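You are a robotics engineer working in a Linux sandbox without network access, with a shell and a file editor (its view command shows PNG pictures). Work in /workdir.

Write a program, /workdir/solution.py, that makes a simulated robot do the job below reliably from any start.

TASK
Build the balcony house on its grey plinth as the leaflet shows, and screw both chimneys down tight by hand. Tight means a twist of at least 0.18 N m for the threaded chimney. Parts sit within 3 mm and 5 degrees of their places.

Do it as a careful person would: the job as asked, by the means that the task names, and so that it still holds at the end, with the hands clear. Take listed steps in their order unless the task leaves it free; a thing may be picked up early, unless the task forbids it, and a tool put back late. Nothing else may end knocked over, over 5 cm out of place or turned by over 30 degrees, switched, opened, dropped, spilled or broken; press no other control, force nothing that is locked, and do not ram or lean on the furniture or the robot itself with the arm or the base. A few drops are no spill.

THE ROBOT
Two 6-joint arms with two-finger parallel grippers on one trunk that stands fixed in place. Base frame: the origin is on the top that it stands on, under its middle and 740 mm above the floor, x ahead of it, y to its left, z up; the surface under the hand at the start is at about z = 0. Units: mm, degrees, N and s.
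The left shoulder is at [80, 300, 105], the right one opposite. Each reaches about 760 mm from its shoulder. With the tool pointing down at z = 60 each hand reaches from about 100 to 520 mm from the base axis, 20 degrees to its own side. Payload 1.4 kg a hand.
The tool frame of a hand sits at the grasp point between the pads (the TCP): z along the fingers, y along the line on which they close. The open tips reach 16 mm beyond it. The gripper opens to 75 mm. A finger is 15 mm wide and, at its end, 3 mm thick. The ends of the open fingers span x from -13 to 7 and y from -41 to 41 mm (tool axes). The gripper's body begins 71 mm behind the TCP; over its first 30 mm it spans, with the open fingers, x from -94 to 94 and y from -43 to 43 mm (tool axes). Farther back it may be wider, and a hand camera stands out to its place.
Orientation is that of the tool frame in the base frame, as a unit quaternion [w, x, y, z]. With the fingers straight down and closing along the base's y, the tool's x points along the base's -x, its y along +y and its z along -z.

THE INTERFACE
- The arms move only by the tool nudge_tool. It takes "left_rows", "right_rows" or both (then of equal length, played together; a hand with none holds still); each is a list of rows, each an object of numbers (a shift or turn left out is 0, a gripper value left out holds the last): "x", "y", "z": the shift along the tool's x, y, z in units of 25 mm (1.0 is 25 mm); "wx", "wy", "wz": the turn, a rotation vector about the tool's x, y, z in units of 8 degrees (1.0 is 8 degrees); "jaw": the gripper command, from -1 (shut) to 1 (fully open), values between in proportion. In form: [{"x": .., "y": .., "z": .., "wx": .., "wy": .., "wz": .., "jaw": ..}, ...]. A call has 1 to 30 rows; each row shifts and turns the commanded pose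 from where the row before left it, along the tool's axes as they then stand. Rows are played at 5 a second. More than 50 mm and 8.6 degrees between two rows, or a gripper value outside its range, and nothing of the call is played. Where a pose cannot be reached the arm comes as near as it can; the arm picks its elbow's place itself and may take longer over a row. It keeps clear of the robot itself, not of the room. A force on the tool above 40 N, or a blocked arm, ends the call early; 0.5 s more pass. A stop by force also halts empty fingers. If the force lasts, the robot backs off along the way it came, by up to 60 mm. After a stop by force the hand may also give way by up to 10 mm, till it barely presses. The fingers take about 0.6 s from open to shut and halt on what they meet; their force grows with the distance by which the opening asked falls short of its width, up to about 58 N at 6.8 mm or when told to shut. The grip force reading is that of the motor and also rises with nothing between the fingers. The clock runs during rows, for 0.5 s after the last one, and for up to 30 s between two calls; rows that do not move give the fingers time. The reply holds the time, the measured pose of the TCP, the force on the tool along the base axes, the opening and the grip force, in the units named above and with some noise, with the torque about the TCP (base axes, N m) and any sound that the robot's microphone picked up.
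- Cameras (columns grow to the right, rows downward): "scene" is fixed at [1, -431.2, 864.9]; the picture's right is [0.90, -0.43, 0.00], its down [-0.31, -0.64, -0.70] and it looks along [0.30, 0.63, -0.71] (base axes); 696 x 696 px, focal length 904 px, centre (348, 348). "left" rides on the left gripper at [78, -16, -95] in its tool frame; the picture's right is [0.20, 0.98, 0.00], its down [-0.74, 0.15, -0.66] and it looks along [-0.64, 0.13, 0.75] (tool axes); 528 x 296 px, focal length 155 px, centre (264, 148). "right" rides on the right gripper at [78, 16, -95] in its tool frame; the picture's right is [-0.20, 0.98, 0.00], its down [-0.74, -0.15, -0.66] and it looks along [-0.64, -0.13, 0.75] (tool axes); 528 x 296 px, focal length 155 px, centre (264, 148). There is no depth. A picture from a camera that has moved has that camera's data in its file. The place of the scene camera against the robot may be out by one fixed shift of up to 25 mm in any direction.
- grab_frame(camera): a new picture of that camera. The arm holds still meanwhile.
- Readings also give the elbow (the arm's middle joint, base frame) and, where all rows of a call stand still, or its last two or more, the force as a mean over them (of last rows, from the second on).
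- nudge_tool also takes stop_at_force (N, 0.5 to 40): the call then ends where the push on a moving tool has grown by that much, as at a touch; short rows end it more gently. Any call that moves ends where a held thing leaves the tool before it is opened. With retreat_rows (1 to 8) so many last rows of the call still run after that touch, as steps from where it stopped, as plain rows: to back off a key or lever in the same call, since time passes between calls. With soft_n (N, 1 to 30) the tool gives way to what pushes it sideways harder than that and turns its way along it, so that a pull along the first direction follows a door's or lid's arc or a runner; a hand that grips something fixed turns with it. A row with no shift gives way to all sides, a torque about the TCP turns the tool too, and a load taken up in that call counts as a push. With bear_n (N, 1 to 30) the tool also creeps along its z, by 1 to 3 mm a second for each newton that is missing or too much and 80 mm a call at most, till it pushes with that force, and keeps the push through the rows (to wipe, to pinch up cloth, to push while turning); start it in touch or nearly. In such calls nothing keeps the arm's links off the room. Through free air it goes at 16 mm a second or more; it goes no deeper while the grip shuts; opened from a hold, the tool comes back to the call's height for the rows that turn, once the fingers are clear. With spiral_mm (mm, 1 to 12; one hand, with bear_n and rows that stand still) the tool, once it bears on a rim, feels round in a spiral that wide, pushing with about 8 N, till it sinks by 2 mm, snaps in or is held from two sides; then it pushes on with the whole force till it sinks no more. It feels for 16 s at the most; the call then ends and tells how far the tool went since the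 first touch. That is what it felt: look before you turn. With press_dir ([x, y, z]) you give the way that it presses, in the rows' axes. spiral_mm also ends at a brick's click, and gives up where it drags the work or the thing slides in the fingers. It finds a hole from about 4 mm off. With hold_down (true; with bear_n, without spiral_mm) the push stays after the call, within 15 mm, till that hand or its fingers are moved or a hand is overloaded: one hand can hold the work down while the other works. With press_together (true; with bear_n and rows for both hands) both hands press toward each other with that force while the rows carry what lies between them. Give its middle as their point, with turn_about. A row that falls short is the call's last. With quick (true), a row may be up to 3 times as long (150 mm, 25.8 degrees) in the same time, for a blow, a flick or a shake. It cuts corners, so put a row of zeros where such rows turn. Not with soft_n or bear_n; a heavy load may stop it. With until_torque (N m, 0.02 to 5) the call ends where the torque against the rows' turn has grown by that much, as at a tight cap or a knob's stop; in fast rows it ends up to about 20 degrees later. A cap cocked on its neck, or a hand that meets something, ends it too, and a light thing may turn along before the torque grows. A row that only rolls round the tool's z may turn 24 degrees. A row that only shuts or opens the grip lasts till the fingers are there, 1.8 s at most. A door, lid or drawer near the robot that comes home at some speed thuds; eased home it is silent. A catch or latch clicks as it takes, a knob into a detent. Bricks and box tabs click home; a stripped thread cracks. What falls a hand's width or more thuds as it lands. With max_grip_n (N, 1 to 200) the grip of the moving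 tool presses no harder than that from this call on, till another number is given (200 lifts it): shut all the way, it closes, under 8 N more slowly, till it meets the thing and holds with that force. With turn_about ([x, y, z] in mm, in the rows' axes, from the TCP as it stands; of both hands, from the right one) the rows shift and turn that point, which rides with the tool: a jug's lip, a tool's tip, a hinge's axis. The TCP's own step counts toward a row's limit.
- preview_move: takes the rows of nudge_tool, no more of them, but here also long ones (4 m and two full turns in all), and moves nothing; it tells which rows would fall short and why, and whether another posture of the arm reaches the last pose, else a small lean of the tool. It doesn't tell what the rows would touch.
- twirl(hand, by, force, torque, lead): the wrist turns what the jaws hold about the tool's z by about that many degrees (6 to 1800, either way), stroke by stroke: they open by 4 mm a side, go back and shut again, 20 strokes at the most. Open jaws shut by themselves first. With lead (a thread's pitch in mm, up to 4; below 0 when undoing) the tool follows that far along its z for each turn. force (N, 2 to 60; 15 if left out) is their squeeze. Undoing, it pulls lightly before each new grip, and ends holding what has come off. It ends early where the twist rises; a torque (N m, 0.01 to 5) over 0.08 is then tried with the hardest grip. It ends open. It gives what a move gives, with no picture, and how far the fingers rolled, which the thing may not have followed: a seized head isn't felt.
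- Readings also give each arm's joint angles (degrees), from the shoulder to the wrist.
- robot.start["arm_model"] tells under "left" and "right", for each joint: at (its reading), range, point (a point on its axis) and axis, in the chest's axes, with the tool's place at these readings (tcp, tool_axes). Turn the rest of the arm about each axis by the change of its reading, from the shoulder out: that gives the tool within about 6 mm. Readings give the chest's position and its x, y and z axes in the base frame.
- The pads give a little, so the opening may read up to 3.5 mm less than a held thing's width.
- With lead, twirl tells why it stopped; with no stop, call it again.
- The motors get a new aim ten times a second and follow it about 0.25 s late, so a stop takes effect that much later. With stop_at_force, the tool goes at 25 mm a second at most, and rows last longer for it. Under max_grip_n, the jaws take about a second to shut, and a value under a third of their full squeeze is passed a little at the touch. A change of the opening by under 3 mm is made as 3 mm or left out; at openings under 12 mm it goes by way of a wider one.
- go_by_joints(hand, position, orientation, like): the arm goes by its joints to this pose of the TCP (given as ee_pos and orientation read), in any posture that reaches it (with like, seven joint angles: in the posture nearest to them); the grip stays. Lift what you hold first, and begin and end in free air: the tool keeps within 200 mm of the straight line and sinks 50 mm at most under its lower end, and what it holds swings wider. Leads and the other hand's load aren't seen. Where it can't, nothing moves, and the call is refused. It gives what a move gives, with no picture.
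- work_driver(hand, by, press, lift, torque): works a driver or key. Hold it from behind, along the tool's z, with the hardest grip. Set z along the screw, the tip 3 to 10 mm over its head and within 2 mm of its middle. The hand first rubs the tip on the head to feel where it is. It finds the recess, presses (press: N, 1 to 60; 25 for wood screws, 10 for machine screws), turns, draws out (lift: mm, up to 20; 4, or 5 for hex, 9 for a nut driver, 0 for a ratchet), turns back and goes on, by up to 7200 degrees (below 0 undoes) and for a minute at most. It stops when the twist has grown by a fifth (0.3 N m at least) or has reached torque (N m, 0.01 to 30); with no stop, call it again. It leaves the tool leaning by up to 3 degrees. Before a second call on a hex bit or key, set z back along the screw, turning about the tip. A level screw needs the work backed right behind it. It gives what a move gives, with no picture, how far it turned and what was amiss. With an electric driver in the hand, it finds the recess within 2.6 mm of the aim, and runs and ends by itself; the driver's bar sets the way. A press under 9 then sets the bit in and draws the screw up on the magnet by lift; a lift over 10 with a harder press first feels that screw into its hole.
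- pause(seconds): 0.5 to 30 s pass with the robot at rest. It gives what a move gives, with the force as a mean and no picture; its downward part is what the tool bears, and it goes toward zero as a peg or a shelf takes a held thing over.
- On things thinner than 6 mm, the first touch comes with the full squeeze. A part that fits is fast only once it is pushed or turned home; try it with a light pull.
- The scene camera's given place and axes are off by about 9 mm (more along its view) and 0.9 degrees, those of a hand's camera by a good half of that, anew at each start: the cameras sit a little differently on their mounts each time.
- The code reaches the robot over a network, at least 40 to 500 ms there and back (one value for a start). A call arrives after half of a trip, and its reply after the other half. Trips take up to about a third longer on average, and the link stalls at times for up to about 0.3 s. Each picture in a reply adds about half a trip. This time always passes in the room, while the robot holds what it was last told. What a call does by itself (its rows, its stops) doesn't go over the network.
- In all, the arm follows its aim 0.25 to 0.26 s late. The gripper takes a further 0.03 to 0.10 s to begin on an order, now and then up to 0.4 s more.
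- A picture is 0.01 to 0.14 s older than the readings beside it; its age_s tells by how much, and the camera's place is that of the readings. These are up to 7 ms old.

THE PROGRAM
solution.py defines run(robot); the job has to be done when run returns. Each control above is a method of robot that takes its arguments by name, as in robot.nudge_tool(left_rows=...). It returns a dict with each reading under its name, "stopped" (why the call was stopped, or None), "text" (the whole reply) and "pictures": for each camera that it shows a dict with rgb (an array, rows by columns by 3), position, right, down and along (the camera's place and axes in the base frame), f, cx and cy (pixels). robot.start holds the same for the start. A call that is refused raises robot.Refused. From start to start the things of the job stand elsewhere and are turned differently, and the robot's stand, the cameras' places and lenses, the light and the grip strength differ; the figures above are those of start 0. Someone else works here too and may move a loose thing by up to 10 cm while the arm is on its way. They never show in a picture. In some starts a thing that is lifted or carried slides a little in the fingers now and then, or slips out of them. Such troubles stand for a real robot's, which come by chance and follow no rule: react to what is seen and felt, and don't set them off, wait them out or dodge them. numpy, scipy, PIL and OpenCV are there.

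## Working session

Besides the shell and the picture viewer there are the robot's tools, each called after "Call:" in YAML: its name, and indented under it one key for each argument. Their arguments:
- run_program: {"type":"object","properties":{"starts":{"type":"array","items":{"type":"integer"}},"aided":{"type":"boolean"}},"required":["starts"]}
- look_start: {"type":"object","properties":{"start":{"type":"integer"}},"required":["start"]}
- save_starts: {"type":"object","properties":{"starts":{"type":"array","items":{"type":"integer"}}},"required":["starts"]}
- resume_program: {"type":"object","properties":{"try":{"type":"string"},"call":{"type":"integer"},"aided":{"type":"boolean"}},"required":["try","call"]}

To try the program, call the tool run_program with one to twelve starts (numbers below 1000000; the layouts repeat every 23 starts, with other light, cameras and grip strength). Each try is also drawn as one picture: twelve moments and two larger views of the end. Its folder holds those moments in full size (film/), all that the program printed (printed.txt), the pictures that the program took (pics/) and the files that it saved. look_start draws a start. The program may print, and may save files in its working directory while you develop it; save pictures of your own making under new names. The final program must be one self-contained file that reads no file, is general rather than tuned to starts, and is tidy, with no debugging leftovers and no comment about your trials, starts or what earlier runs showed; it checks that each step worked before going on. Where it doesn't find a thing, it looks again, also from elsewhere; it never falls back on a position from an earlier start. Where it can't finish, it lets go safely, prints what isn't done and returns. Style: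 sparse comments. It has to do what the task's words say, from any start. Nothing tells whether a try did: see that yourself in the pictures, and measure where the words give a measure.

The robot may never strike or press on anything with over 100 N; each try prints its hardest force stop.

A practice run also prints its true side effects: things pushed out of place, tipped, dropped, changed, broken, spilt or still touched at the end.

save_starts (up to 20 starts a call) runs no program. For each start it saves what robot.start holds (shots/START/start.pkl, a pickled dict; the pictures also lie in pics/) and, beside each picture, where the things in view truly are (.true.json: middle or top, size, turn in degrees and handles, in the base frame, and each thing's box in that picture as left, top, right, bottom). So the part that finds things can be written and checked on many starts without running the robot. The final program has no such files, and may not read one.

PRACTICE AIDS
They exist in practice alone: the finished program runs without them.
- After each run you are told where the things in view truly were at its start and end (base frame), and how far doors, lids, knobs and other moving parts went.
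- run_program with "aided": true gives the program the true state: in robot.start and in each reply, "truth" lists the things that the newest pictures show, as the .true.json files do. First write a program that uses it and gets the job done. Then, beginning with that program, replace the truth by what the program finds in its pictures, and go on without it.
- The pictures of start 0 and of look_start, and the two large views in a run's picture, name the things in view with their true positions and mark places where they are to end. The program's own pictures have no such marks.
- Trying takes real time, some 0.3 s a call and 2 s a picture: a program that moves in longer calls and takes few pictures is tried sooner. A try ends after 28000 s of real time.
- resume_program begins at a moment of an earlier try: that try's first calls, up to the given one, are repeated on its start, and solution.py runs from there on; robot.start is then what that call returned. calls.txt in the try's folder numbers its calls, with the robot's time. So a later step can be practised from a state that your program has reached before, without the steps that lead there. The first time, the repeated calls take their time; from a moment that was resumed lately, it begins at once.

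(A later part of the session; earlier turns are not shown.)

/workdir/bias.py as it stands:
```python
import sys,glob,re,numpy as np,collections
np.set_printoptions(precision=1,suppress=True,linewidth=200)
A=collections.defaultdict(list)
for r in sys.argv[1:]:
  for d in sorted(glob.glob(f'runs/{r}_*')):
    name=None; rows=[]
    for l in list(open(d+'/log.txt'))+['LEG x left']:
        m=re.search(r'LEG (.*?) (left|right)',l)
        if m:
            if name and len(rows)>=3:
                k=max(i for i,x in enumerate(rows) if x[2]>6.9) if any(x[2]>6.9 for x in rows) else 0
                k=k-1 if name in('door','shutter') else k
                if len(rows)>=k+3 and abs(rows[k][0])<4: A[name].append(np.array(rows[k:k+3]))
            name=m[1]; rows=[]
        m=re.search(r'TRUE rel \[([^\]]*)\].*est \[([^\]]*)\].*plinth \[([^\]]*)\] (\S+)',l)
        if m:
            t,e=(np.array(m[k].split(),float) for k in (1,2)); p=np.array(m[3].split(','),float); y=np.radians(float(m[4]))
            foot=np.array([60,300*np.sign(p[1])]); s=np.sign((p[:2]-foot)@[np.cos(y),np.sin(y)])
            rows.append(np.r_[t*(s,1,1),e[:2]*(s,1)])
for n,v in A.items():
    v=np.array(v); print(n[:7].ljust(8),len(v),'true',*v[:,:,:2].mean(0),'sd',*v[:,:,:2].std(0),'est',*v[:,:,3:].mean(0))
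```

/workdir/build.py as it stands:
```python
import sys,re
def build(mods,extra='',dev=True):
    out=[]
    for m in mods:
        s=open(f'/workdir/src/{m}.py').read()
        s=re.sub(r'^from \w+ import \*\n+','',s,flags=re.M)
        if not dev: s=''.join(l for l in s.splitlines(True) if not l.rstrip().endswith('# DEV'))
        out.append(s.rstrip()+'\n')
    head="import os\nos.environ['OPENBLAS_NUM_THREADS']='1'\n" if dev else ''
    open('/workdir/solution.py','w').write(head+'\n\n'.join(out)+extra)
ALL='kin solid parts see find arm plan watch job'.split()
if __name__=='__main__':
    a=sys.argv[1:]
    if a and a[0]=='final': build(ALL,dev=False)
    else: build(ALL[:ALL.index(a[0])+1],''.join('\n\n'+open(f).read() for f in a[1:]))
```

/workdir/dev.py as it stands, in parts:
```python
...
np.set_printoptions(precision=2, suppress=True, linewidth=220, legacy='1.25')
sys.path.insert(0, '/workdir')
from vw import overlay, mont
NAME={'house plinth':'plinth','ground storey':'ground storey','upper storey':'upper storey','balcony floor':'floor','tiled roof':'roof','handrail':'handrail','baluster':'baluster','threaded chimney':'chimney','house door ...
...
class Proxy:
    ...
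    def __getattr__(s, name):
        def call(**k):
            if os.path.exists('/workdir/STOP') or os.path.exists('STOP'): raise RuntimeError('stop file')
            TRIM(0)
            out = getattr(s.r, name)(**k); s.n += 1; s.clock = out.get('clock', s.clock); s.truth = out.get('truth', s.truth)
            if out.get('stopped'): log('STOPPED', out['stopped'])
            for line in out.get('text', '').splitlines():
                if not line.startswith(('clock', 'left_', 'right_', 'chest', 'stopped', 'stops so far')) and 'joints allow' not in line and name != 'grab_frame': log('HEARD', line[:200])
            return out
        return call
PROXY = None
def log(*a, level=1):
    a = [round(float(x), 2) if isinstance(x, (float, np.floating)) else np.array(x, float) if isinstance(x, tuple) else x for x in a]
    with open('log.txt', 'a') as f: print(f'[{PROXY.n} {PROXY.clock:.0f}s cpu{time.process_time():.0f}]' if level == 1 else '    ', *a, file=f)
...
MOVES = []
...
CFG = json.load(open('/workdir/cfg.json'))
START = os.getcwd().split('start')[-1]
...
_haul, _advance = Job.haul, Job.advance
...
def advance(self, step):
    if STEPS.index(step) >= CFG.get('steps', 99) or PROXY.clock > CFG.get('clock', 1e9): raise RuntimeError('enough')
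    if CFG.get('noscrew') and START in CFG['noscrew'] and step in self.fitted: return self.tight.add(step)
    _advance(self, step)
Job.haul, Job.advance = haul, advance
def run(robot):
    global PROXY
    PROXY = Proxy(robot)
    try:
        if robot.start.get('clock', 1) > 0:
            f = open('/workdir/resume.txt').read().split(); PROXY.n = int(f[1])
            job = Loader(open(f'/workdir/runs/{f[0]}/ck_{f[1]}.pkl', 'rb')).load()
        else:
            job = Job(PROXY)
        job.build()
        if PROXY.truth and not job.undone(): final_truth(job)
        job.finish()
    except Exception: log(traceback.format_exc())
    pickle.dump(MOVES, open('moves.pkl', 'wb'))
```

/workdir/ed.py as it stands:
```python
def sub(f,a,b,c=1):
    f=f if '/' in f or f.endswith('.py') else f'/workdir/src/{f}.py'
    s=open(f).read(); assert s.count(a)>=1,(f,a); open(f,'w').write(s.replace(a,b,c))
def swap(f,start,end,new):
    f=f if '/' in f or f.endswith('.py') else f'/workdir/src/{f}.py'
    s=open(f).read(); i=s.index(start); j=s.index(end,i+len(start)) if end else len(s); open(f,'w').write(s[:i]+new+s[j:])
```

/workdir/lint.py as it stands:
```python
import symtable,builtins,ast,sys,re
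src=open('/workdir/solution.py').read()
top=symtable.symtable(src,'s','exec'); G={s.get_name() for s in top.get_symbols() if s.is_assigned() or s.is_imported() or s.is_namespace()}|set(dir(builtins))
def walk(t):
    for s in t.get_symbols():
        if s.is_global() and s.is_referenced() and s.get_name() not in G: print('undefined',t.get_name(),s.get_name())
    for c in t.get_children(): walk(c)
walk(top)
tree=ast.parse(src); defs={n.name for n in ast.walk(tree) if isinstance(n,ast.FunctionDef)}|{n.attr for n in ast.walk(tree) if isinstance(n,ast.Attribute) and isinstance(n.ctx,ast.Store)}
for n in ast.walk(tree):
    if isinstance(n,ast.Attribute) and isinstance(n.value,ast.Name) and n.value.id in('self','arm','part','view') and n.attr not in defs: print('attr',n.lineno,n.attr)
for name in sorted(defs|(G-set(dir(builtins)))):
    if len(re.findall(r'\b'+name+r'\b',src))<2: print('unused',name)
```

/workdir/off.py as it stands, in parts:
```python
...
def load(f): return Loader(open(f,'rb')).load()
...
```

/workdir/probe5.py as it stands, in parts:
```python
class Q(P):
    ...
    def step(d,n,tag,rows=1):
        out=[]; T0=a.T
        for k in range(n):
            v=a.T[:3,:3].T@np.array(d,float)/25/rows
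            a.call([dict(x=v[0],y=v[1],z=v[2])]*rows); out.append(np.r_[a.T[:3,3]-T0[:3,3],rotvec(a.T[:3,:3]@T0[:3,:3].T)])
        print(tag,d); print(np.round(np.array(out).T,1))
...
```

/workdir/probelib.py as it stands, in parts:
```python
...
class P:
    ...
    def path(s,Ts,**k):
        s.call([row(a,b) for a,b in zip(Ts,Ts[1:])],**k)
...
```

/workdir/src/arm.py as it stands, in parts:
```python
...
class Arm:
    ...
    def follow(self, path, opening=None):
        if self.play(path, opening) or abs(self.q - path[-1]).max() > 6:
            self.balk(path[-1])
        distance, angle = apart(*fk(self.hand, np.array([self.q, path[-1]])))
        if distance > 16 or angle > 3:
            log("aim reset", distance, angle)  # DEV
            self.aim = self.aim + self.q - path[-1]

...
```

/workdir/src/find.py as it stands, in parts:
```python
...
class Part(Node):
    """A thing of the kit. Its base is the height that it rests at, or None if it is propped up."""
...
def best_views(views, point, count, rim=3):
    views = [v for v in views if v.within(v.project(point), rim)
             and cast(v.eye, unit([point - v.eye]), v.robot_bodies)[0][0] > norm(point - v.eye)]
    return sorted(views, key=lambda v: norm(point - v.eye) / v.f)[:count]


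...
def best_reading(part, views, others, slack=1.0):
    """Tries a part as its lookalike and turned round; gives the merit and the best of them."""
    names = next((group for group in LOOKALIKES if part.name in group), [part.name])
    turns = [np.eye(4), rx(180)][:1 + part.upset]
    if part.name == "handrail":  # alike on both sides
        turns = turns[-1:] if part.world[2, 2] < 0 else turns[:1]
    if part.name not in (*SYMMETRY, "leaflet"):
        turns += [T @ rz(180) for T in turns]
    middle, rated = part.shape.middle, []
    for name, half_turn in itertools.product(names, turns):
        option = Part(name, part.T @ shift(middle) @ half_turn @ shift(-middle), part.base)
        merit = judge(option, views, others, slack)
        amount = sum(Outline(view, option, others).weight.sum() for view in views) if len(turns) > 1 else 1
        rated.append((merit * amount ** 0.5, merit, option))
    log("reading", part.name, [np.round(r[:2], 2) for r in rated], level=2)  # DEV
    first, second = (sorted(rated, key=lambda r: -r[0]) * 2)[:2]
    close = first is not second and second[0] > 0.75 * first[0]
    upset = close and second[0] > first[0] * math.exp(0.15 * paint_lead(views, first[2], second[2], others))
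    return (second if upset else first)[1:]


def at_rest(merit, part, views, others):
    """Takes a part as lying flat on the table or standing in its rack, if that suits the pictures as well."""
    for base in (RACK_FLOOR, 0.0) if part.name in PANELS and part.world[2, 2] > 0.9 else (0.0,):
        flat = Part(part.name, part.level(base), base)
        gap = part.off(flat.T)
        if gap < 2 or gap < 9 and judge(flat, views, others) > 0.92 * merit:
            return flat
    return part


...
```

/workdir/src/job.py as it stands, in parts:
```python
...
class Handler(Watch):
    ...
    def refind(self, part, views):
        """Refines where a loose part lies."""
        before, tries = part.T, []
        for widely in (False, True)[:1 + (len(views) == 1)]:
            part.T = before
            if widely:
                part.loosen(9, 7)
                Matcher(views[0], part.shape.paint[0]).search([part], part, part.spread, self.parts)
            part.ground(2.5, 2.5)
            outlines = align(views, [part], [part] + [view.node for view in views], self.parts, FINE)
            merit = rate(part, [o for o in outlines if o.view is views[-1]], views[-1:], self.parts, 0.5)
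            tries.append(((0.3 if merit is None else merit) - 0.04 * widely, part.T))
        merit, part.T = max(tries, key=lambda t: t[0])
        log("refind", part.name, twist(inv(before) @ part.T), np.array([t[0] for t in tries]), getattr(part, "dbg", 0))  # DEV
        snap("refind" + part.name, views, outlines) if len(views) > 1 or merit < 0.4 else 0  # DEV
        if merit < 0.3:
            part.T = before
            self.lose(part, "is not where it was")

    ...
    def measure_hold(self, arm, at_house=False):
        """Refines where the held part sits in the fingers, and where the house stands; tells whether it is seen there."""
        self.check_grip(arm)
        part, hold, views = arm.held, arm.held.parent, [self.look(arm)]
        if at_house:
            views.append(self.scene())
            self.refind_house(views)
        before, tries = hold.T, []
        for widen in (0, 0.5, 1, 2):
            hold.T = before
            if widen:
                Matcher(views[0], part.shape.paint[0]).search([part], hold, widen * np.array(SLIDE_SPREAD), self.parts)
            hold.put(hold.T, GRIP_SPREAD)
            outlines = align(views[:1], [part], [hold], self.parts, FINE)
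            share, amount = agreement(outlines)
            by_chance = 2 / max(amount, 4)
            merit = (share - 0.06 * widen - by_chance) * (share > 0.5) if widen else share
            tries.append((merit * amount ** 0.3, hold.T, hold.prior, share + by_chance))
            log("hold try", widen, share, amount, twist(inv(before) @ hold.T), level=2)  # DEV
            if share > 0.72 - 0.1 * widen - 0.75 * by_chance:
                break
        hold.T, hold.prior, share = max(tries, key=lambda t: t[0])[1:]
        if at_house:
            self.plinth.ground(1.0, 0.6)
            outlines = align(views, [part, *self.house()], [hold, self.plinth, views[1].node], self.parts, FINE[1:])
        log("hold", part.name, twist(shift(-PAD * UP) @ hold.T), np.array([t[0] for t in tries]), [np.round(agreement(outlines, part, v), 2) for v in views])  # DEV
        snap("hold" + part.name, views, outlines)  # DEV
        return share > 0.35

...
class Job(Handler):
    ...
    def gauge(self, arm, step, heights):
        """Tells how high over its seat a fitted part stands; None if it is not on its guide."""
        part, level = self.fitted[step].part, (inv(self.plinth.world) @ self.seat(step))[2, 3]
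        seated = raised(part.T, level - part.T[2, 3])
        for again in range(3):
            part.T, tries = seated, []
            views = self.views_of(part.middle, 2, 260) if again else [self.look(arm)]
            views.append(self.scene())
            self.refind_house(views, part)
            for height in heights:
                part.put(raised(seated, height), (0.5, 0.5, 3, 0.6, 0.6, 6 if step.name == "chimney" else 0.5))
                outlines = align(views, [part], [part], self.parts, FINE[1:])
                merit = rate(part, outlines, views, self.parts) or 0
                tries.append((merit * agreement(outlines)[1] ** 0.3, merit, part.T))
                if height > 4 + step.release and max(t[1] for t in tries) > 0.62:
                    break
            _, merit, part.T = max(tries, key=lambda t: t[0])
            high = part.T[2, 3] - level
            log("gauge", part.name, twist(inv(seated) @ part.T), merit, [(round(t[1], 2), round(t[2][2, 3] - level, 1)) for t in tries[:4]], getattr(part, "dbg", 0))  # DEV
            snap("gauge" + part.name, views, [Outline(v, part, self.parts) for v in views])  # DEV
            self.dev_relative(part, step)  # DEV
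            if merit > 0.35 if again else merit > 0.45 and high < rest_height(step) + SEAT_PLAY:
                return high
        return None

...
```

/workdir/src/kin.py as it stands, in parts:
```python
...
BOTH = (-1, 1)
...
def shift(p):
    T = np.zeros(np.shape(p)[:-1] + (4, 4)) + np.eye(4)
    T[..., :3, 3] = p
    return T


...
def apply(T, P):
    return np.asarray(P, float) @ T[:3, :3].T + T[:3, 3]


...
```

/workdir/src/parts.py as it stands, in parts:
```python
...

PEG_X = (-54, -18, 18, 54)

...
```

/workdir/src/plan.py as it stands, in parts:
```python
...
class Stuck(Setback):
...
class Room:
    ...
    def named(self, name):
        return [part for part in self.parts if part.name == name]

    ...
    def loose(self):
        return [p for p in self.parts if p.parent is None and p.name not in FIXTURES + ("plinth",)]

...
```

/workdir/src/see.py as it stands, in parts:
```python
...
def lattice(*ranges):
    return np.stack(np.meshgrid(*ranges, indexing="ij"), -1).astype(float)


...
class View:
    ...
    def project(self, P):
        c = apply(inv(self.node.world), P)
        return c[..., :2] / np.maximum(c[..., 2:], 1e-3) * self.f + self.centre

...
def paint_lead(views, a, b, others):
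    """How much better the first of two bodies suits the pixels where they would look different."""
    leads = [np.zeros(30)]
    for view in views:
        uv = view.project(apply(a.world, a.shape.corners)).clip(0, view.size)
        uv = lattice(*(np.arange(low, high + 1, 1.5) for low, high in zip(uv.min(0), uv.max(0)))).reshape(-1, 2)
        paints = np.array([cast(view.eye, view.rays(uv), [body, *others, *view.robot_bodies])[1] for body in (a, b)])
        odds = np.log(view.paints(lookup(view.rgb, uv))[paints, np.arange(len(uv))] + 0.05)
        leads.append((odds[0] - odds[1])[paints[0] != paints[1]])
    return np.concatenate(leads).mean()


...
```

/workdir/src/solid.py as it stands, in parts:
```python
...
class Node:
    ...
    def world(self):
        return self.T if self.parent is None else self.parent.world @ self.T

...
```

```bash
cd /workdir && cat > /tmp/e3.py <<'EOF'
import sys; sys.path.insert(0,'/workdir')
from ed import *
sub('arm','if distance > 16 or angle > 3:','if not self.held and (distance > 13 or angle > 2.8):')
sub('job','by_chance = 2 / max(amount, 4)','by_chance = 2.5 / max(amount, 5)')
sub('job','0.75 * by_chance','0.6 * by_chance')
sub('find','''    if part.name == "handrail":  # alike on both sides
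        turns = turns[-1:] if part.world[2, 2] < 0 else turns[:1]
''','''    if part.name == "handrail":  # alike on both sides, and nearly so one hole along
        turns = [turns[-1 if part.world[2, 2] < 0 else 0] @ shift((x, 0, 0)) for x in (0, -PEG_PITCH, PEG_PITCH)]
''')
sub('find','option = Part(name, part.T @ shift(middle)','option = Part(name, part.world @ shift(middle)')
sub('find','''def at_rest(''','''def one_hole_along(part, views, known):
    """Whether this is the handrail, and the pictures show it a hole's distance from where it is thought to be."""
    if part.name != "handrail":
        return False
    others = [k for k in known if k is not part]
    shifted = [Part(part.name, part.world @ shift((k * PEG_PITCH, 0, 0))) for k in BOTH]
    log("one hole", [round(paint_lead(views, option, part, others), 2) for option in shifted])  # DEV
    return any(paint_lead(views, option, part, others) > 0.4 for option in shifted)


def at_rest(''')
sub('see','''        uv = view.project(apply(a.world, a.shape.corners)).clip(0, view.size)
        uv = lattice(*(np.arange''','''        uv = view.project(np.concatenate([apply(body.world, body.shape.corners) for body in (a, b)])).clip(0, view.size)
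        uv = lattice(*(np.arange''')
sub('parts','PEG_X = (-54, -18, 18, 54)','PEG_PITCH = 36\nPEG_X = [k * PEG_PITCH for k in (-1.5, -0.5, 0.5, 1.5)]')
sub('job','''        if merit < 0.3:
            part.T = before''','''        if merit < 0.3 or one_hole_along(part, views, self.parts):
            part.T = before''')
sub('job','''            if merit > 0.35 if again else''','''            if one_hole_along(part, views, self.parts):
                continue
            if merit > 0.35 if again else''')
# dev
sub('dev.py',"""            if out.get('stopped'): log(""","""            TRUTH.append((s.n, [(NAME[t['name']], t['centre'], t['yaw']) for t in s.truth or [] if t['name'] in NAME]))
            if out.get('stopped'): log(""")
sub('dev.py','PROXY = None\n','PROXY = None; TRUTH = []\n')
sub('dev.py',"    pickle.dump(MOVES, open('moves.pkl', 'wb'))","    pickle.dump(MOVES, open('moves.pkl', 'wb')); pickle.dump(TRUTH, open('truth.pkl', 'wb'))")
sub('dev.py',"""    _advance(self, step)
""","""    self.dev_shoves = getattr(self, 'dev_shoves', [])
    if START in CFG.get('shove', []) and step.name in getattr(self, 'dev_drops', []) and step.name not in self.dev_shoves:
        c = [p for p in self.loose() if p.name == step.name]
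        if c: self.dev_shoves.append(step.name); self.shove_next = True; raise Stuck(c[-1])
    _advance(self, step)
""")
EOF
python /tmp/e3.py; cat off.py; sed -n '/^class View/,/^class Outline/p' src/see.py; ls runs/019_start33/views* runs/018_start{18,21,22}/views*
```

```text
"""offline access to saved state: exec the dev build"""
import os,sys; os.environ['OPENBLAS_NUM_THREADS']='1'
import re
_src=''
for _m in 'kin solid parts see find arm plan watch job'.split():
    if os.path.exists(f'/workdir/src/{_m}.py'): exec(compile(re.sub(r'^from \w+ import \*$','',open(f'/workdir/src/{_m}.py').read(),flags=re.M),f'/workdir/src/{_m}.py','exec'))
exec(open('/workdir/dev.py').read())
def log(*a,level=1): print(*a)
def load(f): return Loader(open(f,'rb')).load()
def drawn(v,parts):
    im=v.rgb.copy(); rb=v.robot_bodies
    for b in list(parts)+rb:
        v.robot_bodies=rb if b in parts else []
        for uv in Outline(v,b,parts).pixels()[0].astype(int): im[uv[1],uv[0]]=(0,255,0) if b in parts else (255,0,255)
    v.robot_bodies=rb; return im
class View:
    def __init__(self, picture, node, robot_bodies=(), grey=None):
        self.rgb, self.f = np.asarray(picture["rgb"]), picture["f"]
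        self.centre = np.array([picture["cx"], picture["cy"]])
        self.size = np.array(self.rgb.shape[1::-1])
        self.node, self.robot_bodies, self.grey = node, list(robot_bodies), grey

    @property
    def eye(self):
        return self.node.world[:3, 3]

    @property
    @functools.lru_cache(3)
    def image(self):
        return cv2.GaussianBlur(cv2.transform(self.rgb.astype(np.float32), OPPONENT), (0, 0), 0.55)

    @property
    @functools.lru_cache(2)
    def grain(self):
        """The edges' strength and direction, the angle doubled."""
        gx, gy = (cv2.Sobel(self.image, -1, *d, scale=1 / 8) for d in ((1, 0), (0, 1)))
        xx, yy, xy = (cv2.transform(a, np.ones((1, 3))) for a in (gx * gx, gy * gy, gx * gy))
        k = 1 / (xx + yy + (0.06 * (self.image[..., 0] + 30)) ** 2)
        return cv2.merge([(xx - yy) * k, 2 * xy * k])

    @property
    @functools.lru_cache(2)
    def paint_maps(self):
        return np.concatenate([(255 * self.paints(rows)).astype(np.uint8) for rows in
                               np.array_split(cv2.GaussianBlur(self.rgb, (0, 0), 0.7), 12)], 1)

    def paints(self, rgb):
        """How likely each paint is for these colours."""
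        light, a, b = np.moveaxis(log_colour(rgb) - np.float32(self.grey), -1, 0).copy()
        odds = np.zeros((ROBOT + 1,) + light.shape, np.float32)
        for paint, (l0, dl, hue, s0, slope, ds, dh) in TONES.items():
            c, s = math.cos(math.radians(hue)), math.sin(math.radians(hue))
            miss = (((light - l0) / dl) ** 2 + ((c * a + s * b - s0 - slope * (light - l0)) / ds) ** 2
                    + ((c * b - s * a) / dh) ** 2)
            odds[paint] = (dl * ds * dh) ** -0.7 / np.square(np.square(1 + miss / 5))
        odds /= odds.sum(0) + 0.5
        odds[PAPER], odds[DARK] = odds[WHITE], light < -0.5
        return odds

    def table_colours(self):
        uv = lattice(*(np.arange(3, n, 7) for n in self.size)).reshape(-1, 2)
        rays = self.rays(uv)
        p = self.eye - rays * self.eye[2] / np.minimum(rays[:, 2:], -1e-3)
        top = (abs(p[:, :2] - (290, 0)) < (240, 600)).all(1)
        return log_colour(lookup(self.rgb, uv[top][cast(self.eye, rays[top], self.robot_bodies)[3] < 0]))

    def project(self, P):
        c = apply(inv(self.node.world), P)
        return c[..., :2] / np.maximum(c[..., 2:], 1e-3) * self.f + self.centre

    def rays(self, uv):
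        d = np.concatenate([(uv - self.centre) / self.f, np.ones(uv.shape[:-1] + (1,))], -1)
        return unit(d) @ self.node.world[:3, :3].T

    def within(self, uv, rim=3):
        return ((uv > rim) & (uv < self.size - rim)).all(-1)


def commonest_grey(colours):
    colours = colours[(norm(colours[:, 1:]) < 0.22) & (colours[:, 0] > 3.8)]
    some = colours[::len(colours) // 400 + 1] / (0.3, 0.02, 0.02)
    crowd = norm(some[:, None] - some) < 1
    return some[crowd[crowd.sum(1).argmax()]].mean(0) * (0.3, 0.02, 0.02)


class Outline:
runs/018_start18/views_243.pkl
runs/018_start18/views_254.pkl
runs/018_start18/views_370.pkl
runs/018_start18/views_380.pkl
runs/018_start21/views_224.pkl
runs/018_start21/views_236.pkl
runs/018_start21/views_260.pkl
runs/018_start21/views_286.pkl
runs/018_start21/views_309.pkl
runs/018_start21/views_332.pkl
runs/018_start21/views_366.pkl
runs/018_start21/views_400.pkl
runs/018_start22/views_271.pkl
runs/018_start22/views_279.pkl
runs/018_start22/views_287.pkl
runs/018_start22/views_310.pkl
runs/018_start22/views_358.pkl
runs/018_start22/views_408.pkl
runs/019_start33/views_474.pkl
```

```bash
cd /workdir && cat > t_rail.py <<'EOF'
exec(open('off.py').read())
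import glob
for f in ['runs/019_start33/views_474.pkl']+glob.glob('runs/019_start3[59]/views*'):
    job,views,truth=load(f); p=job.named('handrail')[0]; others=[k for k in job.parts if k is not p]; print(f,p.middle)
    for x in (0,36,-36):
        c=Part('handrail',p.world@shift((x,0,0)),None); near=best_views(views,c.middle,7)
        t=time.time(); m,b=best_reading(c,near,others); print(x,m,b.middle-p.middle,time.time()-t)
        for v in near[:4]: one_hole_along(c,[v],others)
EOF
python t_rail.py 2>&1 | cut -c1-160 | tr '\n' ' ' | sed 's/reading/\n/g; s/runs/\nruns/g; s/one hole//g; s/np.float64//g; s/array//g'
```

```text
runs/019_start33/views_474.pkl [535.25 384.28   5.42] 
 handrail [([16.77,  0.79]), ([10.64,  0.54]), ([8.8 , 0.39])] 0 0.7949826354253576 [ 0.03  0.   -0.46] 0.269930362701416  [-1.58, -2.58]  [-2.3, -2.71]  [-1.2, -2.5]  [-2.02, -2.38] 
 handrail [([9.01, 0.4 ]), ([16.89,  0.8 ]), ([3.87, 0.16])] 36 0.8036822694368039 [ 0.4   0.14 -0.61] 0.2717928886413574  [2.71, -2.93]  [2.58, -2.69]  [2.38, -2.71]  [2.47, -2.73] 
 handrail [([10.64,  0.54]), ([5.96, 0.33]), ([16.77,  0.79])] -36 0.7949826354253576 [ 0.03  0.   -0.46] 0.2646830081939697  [-2.07, 1.58]  [-2.2, 2.3]  [-1.16, 1.2]  [-1.95, 2.02] 
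runs/019_start39/views_766.pkl [ 404.47 -226.26  135.35] 
 handrail [([8.19, 0.79]), ([4.85, 0.43]), ([4.9 , 0.53])] 0 0.7913157644501194 [-1.09  2.34  1.6 ] 0.25360751152038574  [-1.7, -1.63]  [-1.38, -1.75]  [-0.83, -0.99]  [-0.84, -0.52] 
 handrail [([4.69, 0.51]), ([7.99, 0.81]), ([2.47, 0.29])] 36 0.8064279935514087 [-1.23  2.54  1.74] 0.16016197204589844  [1.63, -2.14]  [1.75, -1.89]  [0.52, -0.58] 
 handrail [([4.85, 0.43]), ([3.4 , 0.28]), ([8.19, 0.79])] -36 0.7913157644501194 [-1.09  2.34  1.6 ] 0.24189329147338867  [-2.2, 1.7]  [-1.57, 1.38]  [-1.21, 0.83]  [-0.74, 0.84] 
runs/019_start39/views_79.pkl [ 224.13 -209.5     5.25] 
 handrail [([10.95,  0.92]), ([6.36, 0.55]), ([5.83, 0.5 ])] 0 0.9245922340356655 [ 0.09 -0.2  -0.16] 0.09870481491088867  [-2.26, -2.46]  [-1.55, -1.79]  [-1.03, -1.08] 
 handrail [([5.51, 0.49]), ([10.33,  0.93]), ([2.73, 0.24])] 36 0.9322023333836565 [-0.14  0.26  0.31] 0.06101250648498535  [2.46, -2.54]  [1.79, -1.89] 
 handrail [([6.72, 0.53]), ([0., 0.]), ([11.46,  0.91])] -36 0.9065961596261957 [-0.22  0.21  0.27] 0.14183950424194336  [-1.96, 2.26]  [-1.15, 1.84]  [-1.23, 1.55]  [-0.35, 1.03] 
runs/019_start35/views_563.pkl [ 353.73 -168.78  135.71] 
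 handrail [([14.87,  0.87]), ([9.81, 0.6 ]), ([10.65,  0.63])] 0 0.8741298406889381 [-0.04 -0.44  0.13] 0.41266441345214844  [-2.07, -2.0]  [-2.15, -1.9]  [-2.06, -1.69]  [-1.47, -1.46] 
 handrail [([10.02,  0.56]), ([15.  ,  0.86]), ([6.9, 0.4])] 36 0.8608377803674109 [ 0.12 -0.28  0.09] 0.46543359756469727  [1.9, -2.63]  [2.0, -1.83]  [1.69, -2.19]  [1.38, 0.0] 
 handrail [([8.32, 0.55]), ([4.93, 0.34]), ([13.31,  0.88])] -36 0.8775954052607045 [-0.69  0.18  0.45] 0.34545230865478516  [-2.23, 2.07]  [-1.71, 2.15]  [-1.39, 1.47]  [-1.24, 1.29] 
```

```bash
cd /workdir && echo '{"clock": 3000, "inject": {"48": ["doo","bal"], "51": ["upp","han","chi"], "53": ["shu","chi"], "42": ["gro","bal","roo"]}, "shove": ["48","53"]}' > cfg.json && python build.py job dev.py && python lint.py
```

```text
unused __getattr__
unused io
unused persistent_id
unused persistent_load
```

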